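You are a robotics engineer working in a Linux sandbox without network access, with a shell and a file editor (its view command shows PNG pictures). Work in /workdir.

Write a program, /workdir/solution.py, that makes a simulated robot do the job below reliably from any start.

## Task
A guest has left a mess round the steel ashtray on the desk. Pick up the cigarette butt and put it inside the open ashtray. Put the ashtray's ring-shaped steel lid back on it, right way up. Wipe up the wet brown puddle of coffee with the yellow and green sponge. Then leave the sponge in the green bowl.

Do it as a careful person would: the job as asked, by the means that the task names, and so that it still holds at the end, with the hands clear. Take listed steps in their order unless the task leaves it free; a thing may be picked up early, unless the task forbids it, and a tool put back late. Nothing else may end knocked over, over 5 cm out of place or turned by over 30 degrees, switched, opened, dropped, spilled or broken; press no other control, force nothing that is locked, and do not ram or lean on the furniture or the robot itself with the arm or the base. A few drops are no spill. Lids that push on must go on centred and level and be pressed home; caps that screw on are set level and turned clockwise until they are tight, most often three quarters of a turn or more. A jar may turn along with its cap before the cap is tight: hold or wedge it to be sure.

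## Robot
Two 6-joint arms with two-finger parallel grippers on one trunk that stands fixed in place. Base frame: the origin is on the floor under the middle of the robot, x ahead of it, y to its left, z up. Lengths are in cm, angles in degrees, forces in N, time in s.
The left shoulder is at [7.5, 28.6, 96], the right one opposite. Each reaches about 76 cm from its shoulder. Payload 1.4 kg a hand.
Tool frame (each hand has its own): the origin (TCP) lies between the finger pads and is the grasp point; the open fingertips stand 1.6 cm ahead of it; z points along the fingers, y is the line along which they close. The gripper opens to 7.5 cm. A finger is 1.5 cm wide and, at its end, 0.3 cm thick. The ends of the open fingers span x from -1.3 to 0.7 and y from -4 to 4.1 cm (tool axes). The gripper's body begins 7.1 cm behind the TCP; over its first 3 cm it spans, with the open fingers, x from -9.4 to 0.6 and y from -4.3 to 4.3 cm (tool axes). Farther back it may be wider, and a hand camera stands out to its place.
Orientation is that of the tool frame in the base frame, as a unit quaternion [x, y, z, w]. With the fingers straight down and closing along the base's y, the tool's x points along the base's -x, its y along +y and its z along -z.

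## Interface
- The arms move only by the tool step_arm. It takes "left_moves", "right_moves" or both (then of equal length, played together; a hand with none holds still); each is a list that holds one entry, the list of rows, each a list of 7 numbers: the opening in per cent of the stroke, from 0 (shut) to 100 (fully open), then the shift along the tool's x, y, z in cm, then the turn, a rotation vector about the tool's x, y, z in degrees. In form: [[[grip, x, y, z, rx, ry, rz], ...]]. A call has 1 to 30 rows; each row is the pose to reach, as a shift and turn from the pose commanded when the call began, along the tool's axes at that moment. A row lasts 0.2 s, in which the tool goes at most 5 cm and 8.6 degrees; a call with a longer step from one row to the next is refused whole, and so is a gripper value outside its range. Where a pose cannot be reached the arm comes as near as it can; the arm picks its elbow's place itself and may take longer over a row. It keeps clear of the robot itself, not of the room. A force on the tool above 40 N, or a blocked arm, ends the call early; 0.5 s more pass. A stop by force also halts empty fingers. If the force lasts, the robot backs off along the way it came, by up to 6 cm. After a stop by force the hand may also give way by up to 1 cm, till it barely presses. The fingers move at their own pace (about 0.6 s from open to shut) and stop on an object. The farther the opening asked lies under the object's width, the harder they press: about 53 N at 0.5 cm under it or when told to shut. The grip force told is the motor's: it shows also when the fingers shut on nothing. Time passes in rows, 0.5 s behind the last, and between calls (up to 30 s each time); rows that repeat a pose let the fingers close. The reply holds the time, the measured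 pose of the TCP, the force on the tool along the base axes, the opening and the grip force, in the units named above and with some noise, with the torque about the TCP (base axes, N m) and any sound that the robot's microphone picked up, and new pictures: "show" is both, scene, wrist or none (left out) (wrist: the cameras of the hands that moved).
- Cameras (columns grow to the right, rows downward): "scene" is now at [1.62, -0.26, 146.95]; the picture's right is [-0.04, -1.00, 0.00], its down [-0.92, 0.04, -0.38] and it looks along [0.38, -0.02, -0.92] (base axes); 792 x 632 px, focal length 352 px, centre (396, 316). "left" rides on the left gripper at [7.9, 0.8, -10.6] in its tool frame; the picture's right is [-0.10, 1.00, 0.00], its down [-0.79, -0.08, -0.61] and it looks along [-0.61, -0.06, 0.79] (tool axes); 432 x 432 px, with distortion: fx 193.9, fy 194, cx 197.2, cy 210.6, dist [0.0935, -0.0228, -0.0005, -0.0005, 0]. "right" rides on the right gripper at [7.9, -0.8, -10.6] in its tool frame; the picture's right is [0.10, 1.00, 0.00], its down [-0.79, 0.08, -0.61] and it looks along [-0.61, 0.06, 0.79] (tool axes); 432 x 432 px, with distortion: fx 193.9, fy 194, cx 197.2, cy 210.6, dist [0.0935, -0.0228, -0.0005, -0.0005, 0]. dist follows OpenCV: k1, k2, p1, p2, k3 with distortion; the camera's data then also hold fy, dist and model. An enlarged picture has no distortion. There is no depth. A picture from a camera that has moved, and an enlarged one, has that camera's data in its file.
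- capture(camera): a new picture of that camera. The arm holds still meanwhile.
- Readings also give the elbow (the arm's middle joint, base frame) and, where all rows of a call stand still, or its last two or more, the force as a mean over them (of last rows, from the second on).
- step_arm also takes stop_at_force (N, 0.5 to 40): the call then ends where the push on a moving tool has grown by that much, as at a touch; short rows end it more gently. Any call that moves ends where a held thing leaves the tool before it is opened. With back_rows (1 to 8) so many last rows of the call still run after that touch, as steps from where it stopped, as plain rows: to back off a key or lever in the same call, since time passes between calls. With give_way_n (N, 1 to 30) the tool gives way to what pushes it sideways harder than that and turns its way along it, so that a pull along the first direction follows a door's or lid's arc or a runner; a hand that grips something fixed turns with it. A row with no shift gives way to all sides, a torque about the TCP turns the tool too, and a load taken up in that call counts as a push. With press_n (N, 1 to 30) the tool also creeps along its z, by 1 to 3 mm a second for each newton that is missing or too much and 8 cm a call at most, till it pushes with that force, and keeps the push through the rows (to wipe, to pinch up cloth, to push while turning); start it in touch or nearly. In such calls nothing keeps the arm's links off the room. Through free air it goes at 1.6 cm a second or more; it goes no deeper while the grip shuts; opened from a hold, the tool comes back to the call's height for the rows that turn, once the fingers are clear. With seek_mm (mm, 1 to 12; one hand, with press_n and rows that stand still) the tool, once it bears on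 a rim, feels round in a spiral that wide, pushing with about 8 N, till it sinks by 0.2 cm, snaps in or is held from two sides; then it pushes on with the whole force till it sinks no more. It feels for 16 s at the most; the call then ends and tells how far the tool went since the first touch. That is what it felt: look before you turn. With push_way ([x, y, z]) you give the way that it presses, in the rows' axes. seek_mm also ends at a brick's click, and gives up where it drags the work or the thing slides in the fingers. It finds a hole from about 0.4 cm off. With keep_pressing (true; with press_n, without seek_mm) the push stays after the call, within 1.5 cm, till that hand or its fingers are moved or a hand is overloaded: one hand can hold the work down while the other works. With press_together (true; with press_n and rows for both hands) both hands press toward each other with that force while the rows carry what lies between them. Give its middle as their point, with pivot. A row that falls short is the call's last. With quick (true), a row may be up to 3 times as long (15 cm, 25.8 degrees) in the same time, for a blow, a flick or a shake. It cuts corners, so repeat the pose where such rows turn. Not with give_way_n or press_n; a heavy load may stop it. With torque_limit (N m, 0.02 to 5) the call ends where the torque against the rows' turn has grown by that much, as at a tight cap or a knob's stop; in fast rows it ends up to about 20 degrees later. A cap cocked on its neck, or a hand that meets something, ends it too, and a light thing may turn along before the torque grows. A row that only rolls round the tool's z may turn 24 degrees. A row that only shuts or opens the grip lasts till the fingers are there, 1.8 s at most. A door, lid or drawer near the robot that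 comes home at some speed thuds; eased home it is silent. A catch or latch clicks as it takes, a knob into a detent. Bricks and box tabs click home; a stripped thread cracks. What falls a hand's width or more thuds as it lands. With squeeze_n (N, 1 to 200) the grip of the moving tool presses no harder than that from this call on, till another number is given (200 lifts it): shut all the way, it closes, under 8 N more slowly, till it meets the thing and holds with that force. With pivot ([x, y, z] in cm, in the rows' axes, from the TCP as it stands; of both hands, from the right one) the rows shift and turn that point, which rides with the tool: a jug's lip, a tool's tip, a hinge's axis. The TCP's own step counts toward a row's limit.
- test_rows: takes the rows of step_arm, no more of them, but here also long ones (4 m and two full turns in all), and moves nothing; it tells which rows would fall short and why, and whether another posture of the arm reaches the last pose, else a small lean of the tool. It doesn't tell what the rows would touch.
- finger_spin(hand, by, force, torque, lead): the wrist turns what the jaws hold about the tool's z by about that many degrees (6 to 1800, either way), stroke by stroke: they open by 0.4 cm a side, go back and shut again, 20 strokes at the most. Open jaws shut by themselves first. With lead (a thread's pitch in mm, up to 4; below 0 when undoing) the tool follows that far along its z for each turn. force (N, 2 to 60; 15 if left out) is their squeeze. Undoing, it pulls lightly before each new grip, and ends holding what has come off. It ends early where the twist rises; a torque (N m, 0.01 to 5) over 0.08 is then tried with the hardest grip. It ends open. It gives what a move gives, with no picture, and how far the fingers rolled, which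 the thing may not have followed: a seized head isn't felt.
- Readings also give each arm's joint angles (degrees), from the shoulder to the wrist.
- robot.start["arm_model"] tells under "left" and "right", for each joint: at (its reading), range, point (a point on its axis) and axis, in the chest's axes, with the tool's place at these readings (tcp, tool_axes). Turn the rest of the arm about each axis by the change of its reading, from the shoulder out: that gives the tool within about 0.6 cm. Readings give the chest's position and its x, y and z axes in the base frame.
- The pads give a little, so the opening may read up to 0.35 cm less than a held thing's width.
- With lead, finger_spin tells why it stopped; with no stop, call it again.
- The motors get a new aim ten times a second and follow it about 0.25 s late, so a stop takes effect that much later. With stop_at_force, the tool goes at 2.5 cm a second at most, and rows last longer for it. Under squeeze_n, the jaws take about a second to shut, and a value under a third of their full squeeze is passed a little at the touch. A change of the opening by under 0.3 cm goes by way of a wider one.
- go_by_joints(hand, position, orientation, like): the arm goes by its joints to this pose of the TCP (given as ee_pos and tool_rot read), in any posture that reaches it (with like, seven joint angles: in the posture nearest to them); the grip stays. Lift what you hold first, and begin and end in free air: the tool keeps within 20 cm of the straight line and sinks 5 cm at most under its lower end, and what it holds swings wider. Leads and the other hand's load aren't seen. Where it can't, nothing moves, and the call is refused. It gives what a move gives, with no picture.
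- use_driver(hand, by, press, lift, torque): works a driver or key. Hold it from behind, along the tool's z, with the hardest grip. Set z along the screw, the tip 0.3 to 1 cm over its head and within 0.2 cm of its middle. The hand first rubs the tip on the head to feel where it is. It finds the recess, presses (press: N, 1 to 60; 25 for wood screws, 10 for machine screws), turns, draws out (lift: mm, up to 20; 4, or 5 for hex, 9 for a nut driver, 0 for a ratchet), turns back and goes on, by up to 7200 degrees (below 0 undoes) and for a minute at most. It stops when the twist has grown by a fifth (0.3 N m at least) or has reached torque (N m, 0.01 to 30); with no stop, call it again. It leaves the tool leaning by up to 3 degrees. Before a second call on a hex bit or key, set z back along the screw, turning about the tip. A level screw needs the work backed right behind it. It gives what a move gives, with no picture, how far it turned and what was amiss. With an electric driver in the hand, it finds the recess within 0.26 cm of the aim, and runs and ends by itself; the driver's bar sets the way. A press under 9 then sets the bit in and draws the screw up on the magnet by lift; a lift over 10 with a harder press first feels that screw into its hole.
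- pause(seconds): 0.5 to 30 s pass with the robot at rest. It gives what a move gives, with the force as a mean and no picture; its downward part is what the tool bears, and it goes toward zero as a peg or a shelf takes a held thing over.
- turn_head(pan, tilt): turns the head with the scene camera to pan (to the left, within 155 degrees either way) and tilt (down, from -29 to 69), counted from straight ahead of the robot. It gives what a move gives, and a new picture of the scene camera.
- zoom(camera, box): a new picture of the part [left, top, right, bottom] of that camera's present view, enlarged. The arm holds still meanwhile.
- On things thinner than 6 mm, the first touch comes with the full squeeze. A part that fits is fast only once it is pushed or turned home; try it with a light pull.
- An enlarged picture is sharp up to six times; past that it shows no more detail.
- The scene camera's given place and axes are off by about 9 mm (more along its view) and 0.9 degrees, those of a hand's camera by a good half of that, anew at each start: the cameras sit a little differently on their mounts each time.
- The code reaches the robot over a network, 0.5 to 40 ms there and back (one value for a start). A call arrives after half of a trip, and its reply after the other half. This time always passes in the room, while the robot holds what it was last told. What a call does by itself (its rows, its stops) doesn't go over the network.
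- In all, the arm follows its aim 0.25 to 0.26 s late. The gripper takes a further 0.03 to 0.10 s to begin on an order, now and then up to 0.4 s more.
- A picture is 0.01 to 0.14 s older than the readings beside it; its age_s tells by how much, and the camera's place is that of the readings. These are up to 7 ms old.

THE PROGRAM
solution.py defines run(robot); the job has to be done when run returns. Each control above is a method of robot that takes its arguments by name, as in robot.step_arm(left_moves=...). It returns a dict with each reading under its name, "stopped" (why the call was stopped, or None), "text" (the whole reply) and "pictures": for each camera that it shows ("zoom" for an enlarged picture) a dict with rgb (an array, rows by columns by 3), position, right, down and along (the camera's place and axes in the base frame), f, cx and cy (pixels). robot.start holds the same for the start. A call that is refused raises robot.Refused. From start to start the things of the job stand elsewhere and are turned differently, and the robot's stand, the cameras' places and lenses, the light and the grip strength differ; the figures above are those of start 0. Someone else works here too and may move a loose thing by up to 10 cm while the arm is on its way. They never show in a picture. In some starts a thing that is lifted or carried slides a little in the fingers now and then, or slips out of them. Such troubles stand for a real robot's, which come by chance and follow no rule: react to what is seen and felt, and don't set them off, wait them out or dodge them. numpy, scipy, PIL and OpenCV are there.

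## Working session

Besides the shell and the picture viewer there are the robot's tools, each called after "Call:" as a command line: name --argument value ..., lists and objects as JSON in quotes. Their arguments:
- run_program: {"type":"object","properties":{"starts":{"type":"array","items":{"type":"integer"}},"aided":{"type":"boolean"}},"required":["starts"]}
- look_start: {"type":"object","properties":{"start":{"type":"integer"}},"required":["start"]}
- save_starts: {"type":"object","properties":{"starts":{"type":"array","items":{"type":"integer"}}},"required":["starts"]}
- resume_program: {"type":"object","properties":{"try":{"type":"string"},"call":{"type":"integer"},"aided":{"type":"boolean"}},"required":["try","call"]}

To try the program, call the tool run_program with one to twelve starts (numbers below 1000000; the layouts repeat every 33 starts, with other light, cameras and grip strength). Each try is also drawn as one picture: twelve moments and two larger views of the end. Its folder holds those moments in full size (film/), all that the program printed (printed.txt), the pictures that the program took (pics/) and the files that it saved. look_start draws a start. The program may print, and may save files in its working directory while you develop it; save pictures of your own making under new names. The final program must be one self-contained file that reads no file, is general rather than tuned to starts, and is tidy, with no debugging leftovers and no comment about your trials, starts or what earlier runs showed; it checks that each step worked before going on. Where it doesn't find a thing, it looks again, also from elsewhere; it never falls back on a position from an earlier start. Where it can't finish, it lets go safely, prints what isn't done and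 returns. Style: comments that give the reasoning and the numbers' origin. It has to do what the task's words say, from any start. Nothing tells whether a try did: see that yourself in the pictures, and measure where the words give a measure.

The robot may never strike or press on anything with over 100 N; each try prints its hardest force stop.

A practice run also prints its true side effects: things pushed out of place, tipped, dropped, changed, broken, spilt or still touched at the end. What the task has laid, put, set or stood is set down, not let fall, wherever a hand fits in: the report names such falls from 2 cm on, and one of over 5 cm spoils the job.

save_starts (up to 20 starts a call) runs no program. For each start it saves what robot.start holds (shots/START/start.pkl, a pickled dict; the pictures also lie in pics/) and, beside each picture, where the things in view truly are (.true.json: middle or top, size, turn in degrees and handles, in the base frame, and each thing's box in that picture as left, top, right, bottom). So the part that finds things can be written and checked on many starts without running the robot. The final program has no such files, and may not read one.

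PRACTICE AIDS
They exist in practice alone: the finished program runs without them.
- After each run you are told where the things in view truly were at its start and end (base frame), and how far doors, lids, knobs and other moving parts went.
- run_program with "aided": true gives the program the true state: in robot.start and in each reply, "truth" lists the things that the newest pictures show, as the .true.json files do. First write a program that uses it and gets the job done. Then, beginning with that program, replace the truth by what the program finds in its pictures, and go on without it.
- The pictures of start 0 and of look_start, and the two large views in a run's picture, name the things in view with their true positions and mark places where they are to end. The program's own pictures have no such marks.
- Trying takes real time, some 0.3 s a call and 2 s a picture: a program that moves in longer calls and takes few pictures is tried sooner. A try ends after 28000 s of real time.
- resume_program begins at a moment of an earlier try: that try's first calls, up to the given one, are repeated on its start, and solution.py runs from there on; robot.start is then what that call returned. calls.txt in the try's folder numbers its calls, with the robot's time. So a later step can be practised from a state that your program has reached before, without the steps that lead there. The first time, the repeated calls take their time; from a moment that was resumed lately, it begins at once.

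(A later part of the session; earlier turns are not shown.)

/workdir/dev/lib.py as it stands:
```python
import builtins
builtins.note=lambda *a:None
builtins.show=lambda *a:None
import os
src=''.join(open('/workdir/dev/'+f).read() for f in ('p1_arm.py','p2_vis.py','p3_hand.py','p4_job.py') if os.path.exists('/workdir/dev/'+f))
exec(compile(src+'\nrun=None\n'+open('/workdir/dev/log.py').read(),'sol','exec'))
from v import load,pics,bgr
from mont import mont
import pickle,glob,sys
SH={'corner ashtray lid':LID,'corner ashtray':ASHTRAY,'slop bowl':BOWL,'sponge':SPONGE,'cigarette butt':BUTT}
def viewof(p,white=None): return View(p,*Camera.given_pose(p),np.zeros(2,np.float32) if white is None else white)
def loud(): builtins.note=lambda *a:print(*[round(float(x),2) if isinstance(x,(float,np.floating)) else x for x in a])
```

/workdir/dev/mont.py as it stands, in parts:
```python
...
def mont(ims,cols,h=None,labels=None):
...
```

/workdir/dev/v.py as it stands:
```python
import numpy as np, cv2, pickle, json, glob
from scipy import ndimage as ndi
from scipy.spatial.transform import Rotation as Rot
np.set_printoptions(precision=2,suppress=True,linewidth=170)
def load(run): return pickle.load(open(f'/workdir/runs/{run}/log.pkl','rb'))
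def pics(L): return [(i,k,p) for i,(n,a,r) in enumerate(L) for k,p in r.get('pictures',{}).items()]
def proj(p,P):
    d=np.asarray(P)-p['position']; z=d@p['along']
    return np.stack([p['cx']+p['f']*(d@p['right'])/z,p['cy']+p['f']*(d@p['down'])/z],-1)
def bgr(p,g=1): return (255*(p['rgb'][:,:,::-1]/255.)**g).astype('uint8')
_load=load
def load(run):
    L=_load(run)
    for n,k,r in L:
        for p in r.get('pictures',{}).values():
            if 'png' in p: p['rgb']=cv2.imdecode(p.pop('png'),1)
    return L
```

Call:
run_program --starts '[0,3,7,12]' --aided true

```text
start 0: the program ran to its end; ended at 319 s after 220 calls; force stops 0; side effects: sponge is still touched; picture: runs/009_start0/film.png
truly, at the start (base frame, cm): cigarette butt middle [47.0, -25.9, 75.4], turned 108.0 degrees; corner ashtray middle [53.6, -15.8, 76.7], turned 149.0 degrees; corner ashtray lid middle [37.9, -5.3, 75.7], turned 171.0 degrees; sponge middle [37.5, 20.9, 76.6]; slop bowl middle [53.7, 19.2, 78.5], turned 179.0 degrees; flask cap middle [3.7, -55.7, 92.6], turned -180.0 degrees; yellow flask middle [3.7, -55.7, 82.8], turned -180.0 degrees; lid middle [-2.4, -65.9, 84.0], turned -130.0 degrees; crumpled tissue middle [1.4, -63.4, 73.9], its own corners [[-0.3, -59.6, 76.3], [3.9, -59.4, 73.8], [4.9, -65.7, 75.7], [1.1, -66.8, 77.2]], 55% lying open; talc bottle middle [-2.4, -65.9, 78.3], turned -130.0 degrees; black case lid middle [-3.8, -70.9, 80.8], turned to -0.0 degrees (shut 0.0, open 120.0); middle desk drawer middle [48.0, 3.5, 63.8], slid to 0.0 (shut 0.0, open 29.0); right desk drawer middle [48.4, -36.2, 64.1], slid to 0.0 (shut 0.0, open 29.0)
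truly, at the end (base frame, cm): cigarette butt middle [52.7, -15.6, 75.8], turned -163.0 degrees; corner ashtray middle [53.6, -15.8, 76.7], turned 149.0 degrees; corner ashtray lid middle [53.5, -15.8, 78.3], turned 146.0 degrees; sponge middle [20.1, 40.3, 97.2]; slop bowl middle [53.7, 19.3, 78.5], turned -180.0 degrees; yellow flask middle [3.7, -55.7, 82.8], turned -180.0 degrees; right desk drawer middle [48.4, -36.2, 64.1], slid to 0.0 (shut 0.0, open 29.0); talc bottle middle [-2.4, -65.9, 78.3], turned -130.0 degrees
truly, parts that move: black case lid turns from 0 (shut) to 120 (open) degrees: -0 at the start, -0 to -0 on the way, -0 at the end; middle desk drawer slides from 0 (shut) to 290 (open) mm: 0 at the start, 0 to 0 on the way, 0 at the end; right desk drawer slides from 0 (shut) to 290 (open) mm: 0 at the start, 0 to 0 on the way, 0 at the end; socket switch turns from -7 (shut) to 7 (open) degrees: -7 at the start, -7 to -7 on the way, -7 at the end; left desk drawer slides from 0 (shut) to 290 (open) mm: 0 at the start, 0 to 0 on the way, 0 at the end; kettle switch turns from 0 (shut) to 14 (open) degrees: 0 at the start, 0 to 0 on the way, 0 at the end; surface cleaner bottle trigger turns from 0 (shut) to 20 (open) degrees: -0 at the start, -0 to -0 on the way, -0 at the end
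CRASH KeyError(<<run_path>.Block object at 0x7fa170c74050>)

start 3: the program ran to its end; ended at 339 s after 231 calls; force stops 6, the hardest at 40 N; side effects: sponge is still touched; picture: runs/009_start3/film.png
truly, at the start (base frame, cm): cigarette butt middle [49.0, -21.8, 75.4], turned -25.0 degrees; corner ashtray middle [66.5, -21.1, 76.7], turned 169.0 degrees; corner ashtray lid middle [41.5, -13.0, 75.7], turned -178.0 degrees; sponge middle [39.2, 14.7, 76.6]; slop bowl middle [51.6, 14.2, 78.5], turned -90.0 degrees; yellow flask middle [8.7, -70.7, 82.8], turned 180.0 degrees; crumpled tissue middle [6.4, -78.4, 73.9], its own corners [[4.7, -74.6, 76.3], [8.9, -74.4, 73.8], [9.9, -80.7, 75.7], [6.1, -81.8, 77.2]], 55% lying open
truly, at the end (base frame, cm): cigarette butt middle [67.6, -20.6, 75.8], turned 3.0 degrees; corner ashtray middle [66.5, -21.1, 76.7], turned 169.0 degrees; corner ashtray lid middle [66.6, -21.1, 78.3], turned 176.0 degrees; sponge middle [43.3, 6.5, 82.4]; slop bowl middle [51.7, 14.2, 78.5], turned -91.0 degrees; middle desk drawer middle [53.0, -11.5, 63.8], slid to 0.0 (shut 0.0, open 29.0); cleaning cloth middle [73.8, 20.2, 75.5], its own corners [[62.8, 29.6, 75.3], [63.8, 8.6, 75.7], [77.1, 17.9, 75.9], [83.3, 31.6, 75.5]], 88% lying open; left desk drawer middle [53.0, 41.3, 63.8], slid to 0.0 (shut 0.0, open 29.0)
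truly, parts that move: right desk drawer slides from 0 (shut) to 290 (open) mm: 0 at the start, 0 to 0 on the way, 0 at the end; middle desk drawer slides from 0 (shut) to 290 (open) mm: 0 at the start, 0 to 0 on the way, 0 at the end; left desk drawer slides from 0 (shut) to 290 (open) mm: 0 at the start, 0 to 0 on the way, 0 at the end
True True None

start 7: the program ran to its end; ended at 309 s after 216 calls; force stops 0; side effects: sponge is still touched; picture: runs/009_start7/film.png
truly, at the start (base frame, cm): cigarette butt middle [36.6, -20.9, 75.4], turned 44.0 degrees; corner ashtray middle [57.9, -12.2, 76.7], turned -115.0 degrees; corner ashtray lid middle [41.5, -1.7, 75.7], turned 101.0 degrees; sponge middle [39.5, 29.0, 76.6]; slop bowl middle [67.5, 31.5, 78.9], turned -106.0 degrees
truly, at the end (base frame, cm): cigarette butt middle [58.6, -12.4, 75.8], turned 14.0 degrees; corner ashtray middle [57.7, -12.3, 76.7], turned -115.0 degrees; corner ashtray lid middle [57.8, -12.3, 78.3], turned 84.0 degrees; sponge middle [21.0, 39.5, 97.0]; slop bowl middle [67.7, 31.5, 78.9], turned -106.0 degrees; flask cap middle [8.7, -50.7, 92.6], turned 180.0 degrees; yellow flask middle [8.7, -50.7, 82.8], turned 180.0 degrees
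truly, parts that move: right desk drawer slides from 0 (shut) to 290 (open) mm: 0 at the start, 0 to 0 on the way, 0 at the end; socket switch turns from -7 (shut) to 7 (open) degrees: -7 at the start, -7 to -7 on the way, -7 at the end; middle desk drawer slides from 0 (shut) to 290 (open) mm: 0 at the start, 0 to 0 on the way, 0 at the end; left desk drawer slides from 0 (shut) to 290 (open) mm: 0 at the start, 0 to 0 on the way, 0 at the end; surface cleaner bottle trigger turns from 0 (shut) to 20 (open) degrees: -0 at the start, -0 to -0 on the way, -0 at the end
CRASH KeyError(<<run_path>.Block object at 0x7f5c6ee74050>)

start 12: the program ran to its end; ended at 352 s after 275 calls; force stops 0; side effects: ashtray lid is still touched; sponge is still touched; picture: runs/009_start12/film.png
truly, at the start (base frame, cm): cigarette butt middle [39.3, -37.2, 75.4], turned 6.0 degrees; corner ashtray middle [59.3, -16.1, 76.7], turned 110.0 degrees; corner ashtray lid middle [40.4, -7.1, 75.7], turned 44.0 degrees; sponge middle [37.4, 19.7, 76.6]; slop bowl middle [55.4, 25.3, 78.5], turned -41.0 degrees
truly, at the end (base frame, cm): cigarette butt middle [39.3, -37.2, 75.4], turned 6.0 degrees; corner ashtray middle [58.0, -18.8, 76.7], turned 111.0 degrees; corner ashtray lid middle [54.6, -34.5, 75.9], turned 5.0 degrees; sponge middle [20.8, 39.1, 96.3]; slop bowl middle [55.4, 25.3, 78.5], turned -41.0 degrees; right desk drawer middle [53.4, -41.2, 64.1], slid to 0.0 (shut 0.0, open 29.0); middle desk drawer middle [53.0, -1.5, 63.8], slid to 0.0 (shut 0.0, open 29.0); used napkin middle [82.7, -10.6, 77.0], its own corners [[75.5, -11.0, 78.7], [82.1, -4.3, 75.3], [90.0, -10.5, 75.1], [84.2, -13.9, 82.4]], 58% lying open
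truly, parts that move: right desk drawer slides from 0 (shut) to 290 (open) mm: 0 at the start, 0 to 0 on the way, 0 at the end; middle desk drawer slides from 0 (shut) to 290 (open) mm: 0 at the start, 0 to 0 on the way, 0 at the end; left desk drawer slides from 0 (shut) to 290 (open) mm: 0 at the start, 0 to 0 on the way, 0 at the end
CRASH KeyError(<<run_path>.Block object at 0x7fa1a9f40050>)
```

```bash
cd /workdir/runs; for s in 0 3 7 12; do echo "== $s"; grep 'STOP\|TROUBLE\|plan\|take\|offset\|down\|film\|stowed\|wipe\|on?\|in?\|cpu' 009_start$s/notes.txt | cut -c1-150; done
```

```text
== 0
15 plan butt right [-0.26 45.74 91.18 43.08  0.   72.33]
47 take 0.68 [ 48.18 -26.87  76.62] [ 2.48 -0.14  3.99]
76 lid on? [-16.83  10.58   2.55] 0.0 0.0
76 plan lid right [0.45 3.5  1.6 ] [ 33.57  34.   113.04  11.11   1.32  -1.03]
86 take 3.32 [39.95 -7.48 77.01] [-0.09 -0.22  2.55]
94 offset [-0.25 -0.18  6.23] was [-0.01 -0.01  6.23]
97 offset [-0.01 -0.27  5.86] was [ 0.04 -0.11  5.86]
100 offset [ 0.03 -0.23  3.96] was [-0.1  -0.04  3.96]
104 offset [-0.01 -0.04  3.89] was [ 0.05 -0.02  3.89]
105 down [-0.06 -0.12 -0.05] [-4.44 -0.95  1.03]
106 offset [-0.05 -0.05  2.49] was [-0.06 -0.13  2.49]
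107 down [-0.01 -0.05 -0.09] [ 0.46 -0.79  3.47]
120 lid on? [-0.06 -0.06  2.55] 1.03 1.34
126 sponge in? [-17.73   0.72   3.  ]
126 plan sponge left 16 [-15.98  27.4  122.48  28.88  15.95 -85.49]
144 take 3.64 [37.37 21.14 77.5 ] [-0.53  0.26  1.73]
145 STOP stopped in row 5 (left hand): the held thing left the tool; the commanded pose is now the  3.77 7.6 [ 1.6 -0.6  0.4]
146 STOP stopped in row 2 (left hand): the held thing left the tool; the commanded pose is now the  4.01 7.2 [ 3.9 -0.2 -0.5]
155 wipe 112 [ 0.29 -0.07  0.21] -1.9
157 wiped [ 3.98  1.32 -0.18] [-6.3   6.83  4.64]
163 film [ 2.28  3.16 13.76 46.45] [-2.24 -1.34  1.35  2.38]
172 wipe 112 [0.01 0.06 0.1 ] -2.11
174 wiped [ 4.1   1.51 -0.31] [-6.18  7.81  5.22]
180 film [-0.87  0.04  4.77 27.19] [-2.17 -1.32  1.29  1.74]
188 wipe 112 [ 0.08 -0.02  0.22] -1.7
190 wiped [ 3.9   1.09 -0.17] [-6.51  6.41  4.02]
196 film [-0.94  0.07  1.58  3.55] [-2.11 -1.33  1.35  1.99]
211 stowed [-0.17 -0.02  2.97]
220 cpu 28.46
== 3
15 plan butt right [ 7.23 56.25 70.97 52.79  0.   33.01]
59 take 0.63 [ 49.68 -20.84  76.62] [0.26 0.41 3.69]
90 lid on? [-26.11   8.84   2.55] 0.0 0.0
90 plan lid right [0.45 3.5  1.6 ] [ 19.35  26.76 133.6  -16.87   2.71  -0.84]
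94 TROUBLE a thing is no longer where it was seen
103 lid on? [-19.71   4.02   2.55] 0.0 0.0
103 plan lid right [0.45 3.5  1.6 ] [ 10.58  32.94 122.03 -11.62   1.7   -0.31]
113 take 3.25 [ 48.55 -20.85  78.05] [-1.27 -0.31  2.64]
121 offset [-0.22  0.08  6.39] was [0.02 0.07 6.39]
124 offset [-0.26  0.09  6.44] was [0.01 0.1  6.44]
127 offset [-0.13  0.06  4.06] was [-0.16  0.08  4.06]
128 down [-0.18  0.06 -0.1 ] [-7.39 -0.68  1.14]
129 offset [-0.05 -0.05  2.45] was [-0.19  0.05  2.45]
130 down [ 0.15  0.07 -0.02] [-0.76  0.14  1.43]
143 lid on? [0.13 0.   2.55] 0.4 1.38
149 sponge in? [-13.9    0.01   3.  ]
149 plan sponge right 37 [ 60.23  61.23  64.96  33.6  -34.81  65.33]
164 STOP stopped in row 3 (right hand): the held thing left the tool; the commanded pose is now the 4.05 6.5 [-0.4  -0.61  1.64]
165 take 3.7 [37.29 17.28 79.02] [1.18 3.21 2.54]
175 wipe 192 [ 0.26  0.16 -0.1 ] -2.08
179 wiped [4.44 4.81 0.06] [-0.22  3.44  3.05]
185 film [0.04 0.7  1.52 1.97] [-0.9  -0.65  0.92  1.77]
193 wipe 192 [0.53 0.19 0.07] -1.7
197 wiped [4.35 4.64 0.12] [0.13 2.94 3.48]
203 film [-0.6  -0.06  0.6   0.78] [-0.98 -0.7   0.84  1.06]
212 wipe 192 [ 0.5   0.14 -0.13] -2.11
216 wiped [4.52 4.86 0.03] [2.23 4.07 2.59]
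222 film [-0.55  0.01  0.68  0.83] [-0.86 -0.66  0.91  1.14]
226 STOP stopped in row 6 (right hand): the force on the tool passed its limit at 40 N (the reading 3.69 7.3 [-14.23 -13.93  -4.46]
226 TROUBLE stopped in row 6 (right hand): the force on the tool passed its limit at 40 N (the readings are from after the stop); the commanded pose i
227 STOP stopped in row 3 (right hand): the force on the tool passed its limit at 40 N (the reading 3.69 7.2 [-6.7 -7.2 -1.4]
227 TROUBLE stopped in row 3 (right hand): the force on the tool passed its limit at 40 N (the readings are from after the stop); the commanded pose i
228 STOP stopped in row 5 (right hand): the force on the tool passed its limit at 40 N (the reading 3.68 7.3 [-0.6 -1.7 -2.5]
228 TROUBLE stopped in row 5 (right hand): the force on the tool passed its limit at 40 N (the readings are from after the stop); the commanded pose i
229 STOP stopped in row 3 (right hand): the force on the tool passed its limit at 40 N (the reading 3.69 7.6 [-1.8 -1.9 -1.2]
229 TROUBLE stopped in row 3 (right hand): the force on the tool passed its limit at 40 N (the readings are from after the stop); the commanded pose i
230 STOP stopped in row 4 (right hand): the force on the tool passed its limit at 40 N (the reading 3.69 7.3 [8.3 9.  2.8]
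230 TROUBLE stopped in row 4 (right hand): the force on the tool passed its limit at 40 N (the readings are from after the stop); the commanded pose i
231 STOP stopped in row 3 (right hand): the force on the tool passed its limit at 40 N (the reading 3.7 7.7 [ 1.4  1.1 -3.1]
231 TROUBLE stopped in row 3 (right hand): the force on the tool passed its limit at 40 N (the readings are from after the stop); the commanded pose i
231 cpu 28.34
== 7
15 plan butt right [ 19.95  36.16 109.    34.83   0.   -24.11]
35 take 0.71 [ 36.84 -20.49  76.53] [-0.6  -0.52  4.62]
66 lid on? [-17.49  10.51   2.55] 0.0 0.0
66 plan lid right [0.45 3.5  1.6 ] [ 33.92  41.24 100.58  13.32   0.3   -0.38]
76 take 3.33 [43.19 -3.63 77.35] [-0.21 -0.29  2.45]
84 offset [-0.63 -0.26  6.02] was [-0.28 -0.06  6.02]
87 offset [-0.36 -0.32  5.69] was [-0.28 -0.27  5.69]
90 offset [-0.21 -0.27  3.88] was [-0.22 -0.09  3.88]
94 offset [ 0.04 -0.03  3.91] was [-0.02  0.07  3.91]
95 down [ 0.01 -0.11  0.16] [-0.26 -0.46  2.19]
96 offset [ 0.01 -0.07  2.72] was [ 0.01 -0.11  2.72]
97 down [ 0.07 -0.02 -0.01] [ 0.83 -0.02  3.51]
110 lid on? [ 0.07 -0.02  2.55] 0.15 1.37
117 sponge in? [-29.7   -3.98   3.  ]
117 plan sponge left 40 [-15.81  32.34 119.68  28.29  40.   -90.48]
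140 take 3.69 [39.35 28.34 77.68] [-0.58  0.1   1.72]
151 wipe 144 [ 0.58 -0.23 -0.02] -2.41
154 wiped [4.56 0.57 0.07] [-1.55  3.72  4.14]
158 film [1.1  2.61 3.91 4.23] [-2.12 -1.4   0.85  3.83]
167 wipe 144 [ 0.53 -0.21 -0.02] -2.48
170 wiped [4.61 0.52 0.06] [-3.34  4.99  4.42]
174 film [-1.15 -0.31  0.45  0.72] [-2.08 -1.42  0.9   1.05]
183 wipe 144 [ 0.59 -0.2   0.  ] -2.33
186 wiped [4.55 0.41 0.08] [-2.17  4.23  4.36]
190 film [-1.21 -0.41  0.47  0.77] [-2.07 -1.38  0.78  1.06]
206 stowed [ 0.27 -0.    2.66]
216 cpu 29.05
== 12
15 plan butt right [-10.06  42.35  97.57  40.09   0.   -15.11]
39 TROUBLE a thing is no longer where it was seen
48 plan butt right [-10.04  42.34  97.58  40.08   0.   -15.32]
79 TROUBLE a thing is no longer where it was seen
88 plan butt right [-10.07  42.35  97.56  40.09   0.   -15.09]
107 TROUBLE a thing is no longer where it was seen
123 lid on? [-20.24   9.44   2.55] 0.0 0.0
123 plan lid right [0.45 3.5  1.6 ] [ 27.35  34.13 115.43   1.44   0.38  -0.69]
133 take 3.27 [47.6  -8.19 77.6 ] [-1.28 -0.89  1.72]
139 TROUBLE a thing is no longer where it was seen
153 TROUBLE the head does not see the held lid
167 TROUBLE the head does not see the held lid
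182 sponge in? [-19.55  -6.34   3.  ]
182 plan sponge left 37 [-28.39  26.27 130.59   4.76  32.7  -58.42]
199 STOP stopped in row 2 (left hand): the held thing left the tool; the commanded pose is now the  4.02 6.0 [-0.61  1.06  1.58]
200 STOP stopped in row 3 (left hand): the held thing left the tool; the commanded pose is now the  4.0 6.1 [-3.26  3.75  3.25]
201 STOP stopped in row 3 (left hand): the held thing left the tool; the commanded pose is now the  4.0 5.6 [1.08 0.86 3.97]
202 take 3.64 [36.69 18.41 78.73] [-1.92  1.77  3.76]
210 wipe 144 [ 0.35 -0.27  0.49] -1.61
213 wiped [ 3.99 -0.04  0.47] [-3.63  5.46  3.82]
217 film [2.14 3.29 4.4  4.67] [-2.4  -0.77  0.65  1.94]
225 wipe 144 [ 0.39 -0.28  0.37] -1.87
228 wiped [ 4.16 -0.08  0.39] [-4.29  6.01  3.86]
232 film [-0.62 -0.14  0.31  0.52] [-1.87 -0.7   0.63  1.04]
241 wipe 144 [ 0.32 -0.27  0.17] -2.31
244 wiped [4.56 0.01 0.35] [-3.24  6.11  4.14]
248 film [-0.65 -0.13  0.34  0.73] [-1.44 -0.7   0.67  1.12]
265 stowed [-0.04 -0.11  2.58]
275 cpu 32.54
```

```bash
cd /workdir/runs; awk '$1>=15 && $1<=39' 009_start12/notes.txt | cut -c1-130 | grep -v tip; awk '$1>=133 && $1<=153' 009_start12/notes.txt | cut -c1-130 | grep -v 'tip\|sponge\|bowl\|butt'; cd ../dev; python3 - <<'E'
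from lib import *
L=load('009_start12'); ims=[bgr(p,.8) for i,k,p in pics(L) if 22<i<=39 and k=='zoom']
import re
n=[int(m.group(2)) for m in re.finditer(r'^(\d+)\s+fit (\d+)',open('../runs/009_start12/notes.txt').read(),re.M) if int(m.group(1)) in (137,139,151,153)]
ims+=[cv2.imread('../runs/009_start12/fit%03d.jpg'%k) for k in n]
cv2.imwrite('a.png',mont(ims,4,330))
L=load('009_start3')
for i in range(222,228):
    r=L[i][2]
    if 'right_ee_pos' in r: print(i,r['right_ee_pos'],r['right_joint angles'],r['right_elbow'])
E
```

```text
15 cost 0.26
15 plan butt right [-10.06  42.35  97.57  40.09   0.   -15.11]
20 mount right [-0.36 -0.16 -0.18 -0.11 -0.05  0.17] [ 0.38 -0.25 -0.15  0.04 -0.58  0.13  0.33  0.13]
22    butt? [ 39.34 -37.82  75.35] 2.18 0.78 -0.09 [4.63 4.6 ] 0.38 0.69
22 sight [ 39.64 -37.79  75.  ] shift [-1.07 -0.35  0.  ] sag [0. 0. 0.]
24    butt? [ 39.07 -37.91  75.35] 2.31 0.78 -0.17 [4.21 4.49] 0.38 0.7
24 sight [ 38.78 -37.94  75.  ] shift [-1.93 -0.49  0.  ] sag [0. 0. 0.]
27    lower 78.33 [-0.01 -0.09 78.62] [ 0.19  0.26 -0.58]
28    lower 78.03 [ 0.11 -0.08 78.57] [-0.19  0.41 -0.26]
29    lower 77.73 [ 0.28 -0.19 78.5 ] [1.03 0.35 1.06]
30    lower 77.43 [ 0.44 -0.23 78.37] [-0.48  0.55  1.91]
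31    lower 77.13 [ 0.5  -0.23 78.11] [-0.21  0.58  1.5 ]
32    lower 76.83 [ 0.53 -0.24 77.81] [-0.34  0.52  2.53]
33    lower 76.53 [ 0.53 -0.21 77.58] [0.46 0.12 2.02]
34    lower 76.23 [ 0.51 -0.22 77.19] [0.22 0.28 1.61]
35    lower 75.93 [ 0.56 -0.25 76.94] [0.57 0.29 2.16]
36    lower 75.63 [ 0.54 -0.25 76.68] [-0.76  0.49  2.11]
37    lower 75.33 [ 0.58 -0.28 76.6 ] [0.29 0.37 3.91]
38    lower 75.03 [ 0.59 -0.29 76.56] [-2.08  0.7   5.13]
39    butt? [ 39.   -37.93  75.3 ] 2.44 0.77 -0.27 [3.98 4.51] 0.38 0.68
39 TROUBLE a thing is no longer where it was seen
133 take 3.27 [47.6  -8.19 77.6 ] [-1.28 -0.89  1.72]
135   fit 26 lid hand [46.55 -5.01 77.37] n [ 0.4  -0.34] d [ 0.27 -0.27  0.07] s 0.62 true [46.3, -5.9, 77.3] 1
135 load [0.31 3.31 1.93] [-0.48 -0.01 -0.88] 3.26
135 cost 0.0
138   fit 27 lid hand [ 64.96 -13.75  82.4 ] n [0.03 0.25] d [-0.05  0.    0.01] s 0.57 true [63.7, -13.9, 81.6] 2
138 load [0.35 3.33 1.9 ] [-0.48 -0.   -0.88] 3.26
139   fit 28 ashtray hand [ 62.27 -14.98  73.9 ] n [ 1.54 -1.71] d [-2.98 -1.13 -1.79] s 0.22 true [59.3, -16.1, 76.7] 0
139 TROUBLE a thing is no longer where it was seen
145   fit 30 ashtray head [ 60.77 -16.41  75.36] n [-1.15  0.35] d [-0.18 -0.01  0.36] s 0.78 true [59.3, -16.1, 76.7] 0
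147 cost 0.0
150   fit 32 lid hand [ 65.03 -14.07  82.25] n [0.57 0.2 ] d [-0.02 -0.    0.01] s 0.59 true [63.9, -14.6, 81.5] 2
150 load [0.36 3.33 1.88] [-0.48 -0.   -0.88] 3.26
151   fit 33 ashtray hand [ 62.57 -15.22  73.17] n [ 0.76 -0.88] d [-2.65 -1.37 -2.52] s 0.34 true [59.3, -16.1, 76.7] 0
151 sight [ 62.57 -15.22  73.17] shift [ 1.57  1.25 -1.83] sag [-1.33  4.19 -0.  ]
153   fit 34 lid head [ 62.12 -15.09  80.53] n [2.27 1.91] d [ 0.91  1.23 -0.68] s 0.35 true [62.2, -15.1, 79.1] 1
153 TROUBLE the head does not see the held lid
223 [44.72, -34.89, 87.39] [-8.2, 7.0, 0.0, 130.4, 0.6, 88.8, 4.4] [11.5, -30.54, 122.24]
224 [49.75, 16.09, 90.15] [45.9, 61.9, 0.0, 36.6, 38.6, 88.6, 4.1] [23.57, -11.91, 108.57]
226 [49.94, 15.23, 89.46] [45.1, 66.3, 0.0, 28.0, 45.9, 88.1, 3.4] [24.6, -11.44, 106.56]
227 [48.52, 13.89, 87.38] [45.1, 66.9, 0.0, 29.1, 49.9, 87.9, 3.5] [24.57, -11.28, 106.67]
```

View /workdir/dev/a.png

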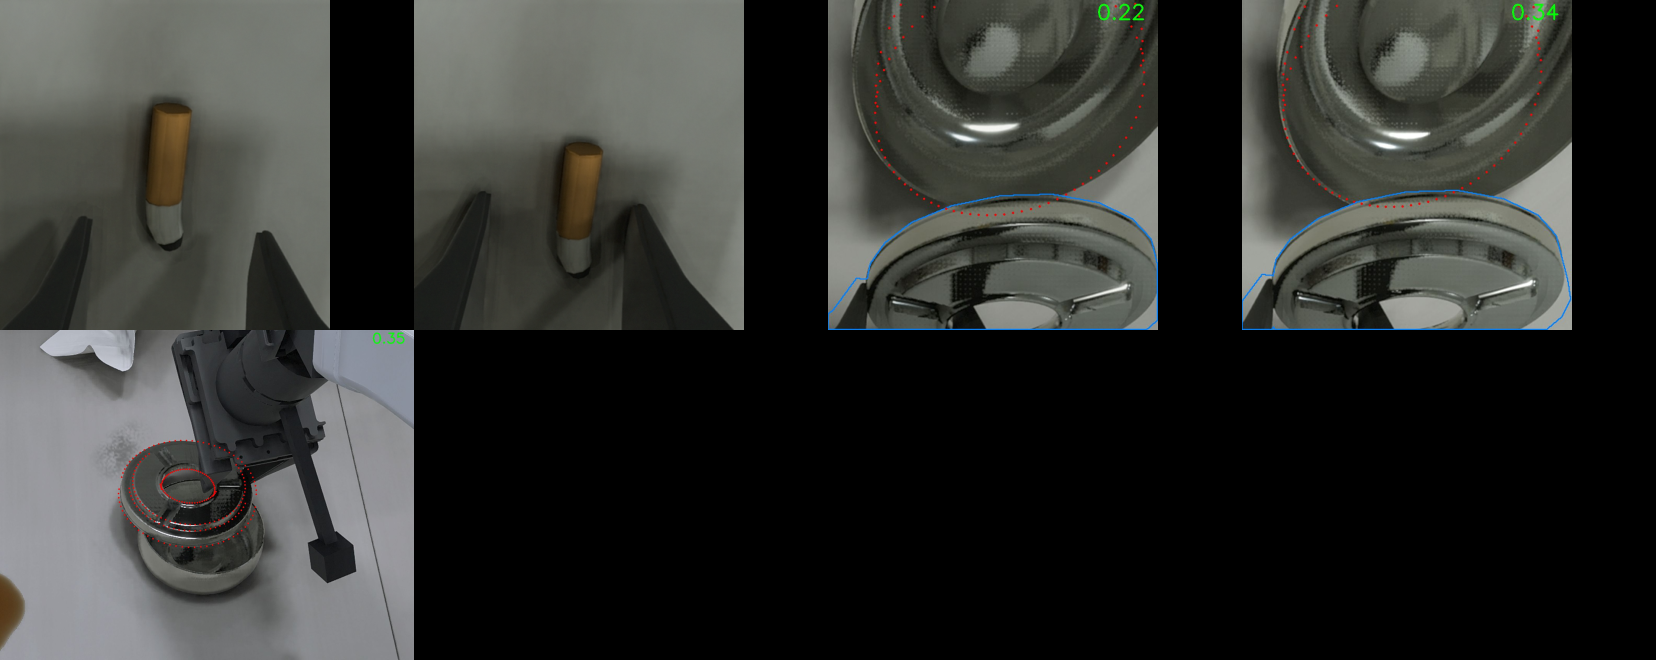

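View /workdir/runs/009_start3/film.png

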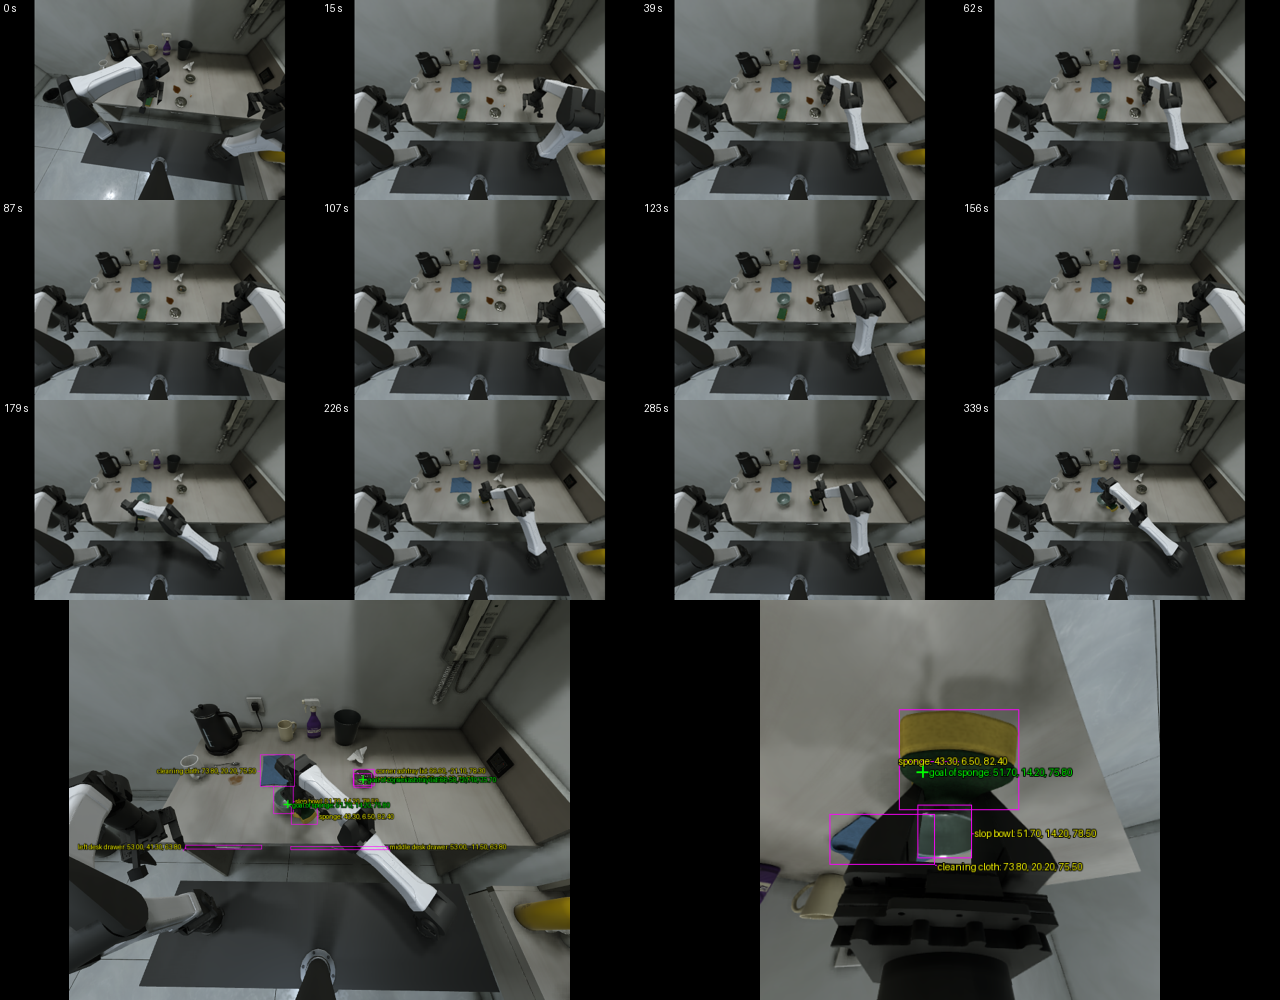

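```bash
cd /workdir/dev; python3 - <<'E'
from lib import *
ims=[]
for run,ids in (('009_start0',(15,158,163,180,196)),('009_start7',(15,155,158,174,190))):
    L=load(run); ims+=[bgr(p,.8) for i,k,p in pics(L) if i in ids and k=='zoom']
cv2.imwrite('a.png',mont(ims,5,300))
E
```

```text
(no output)
```

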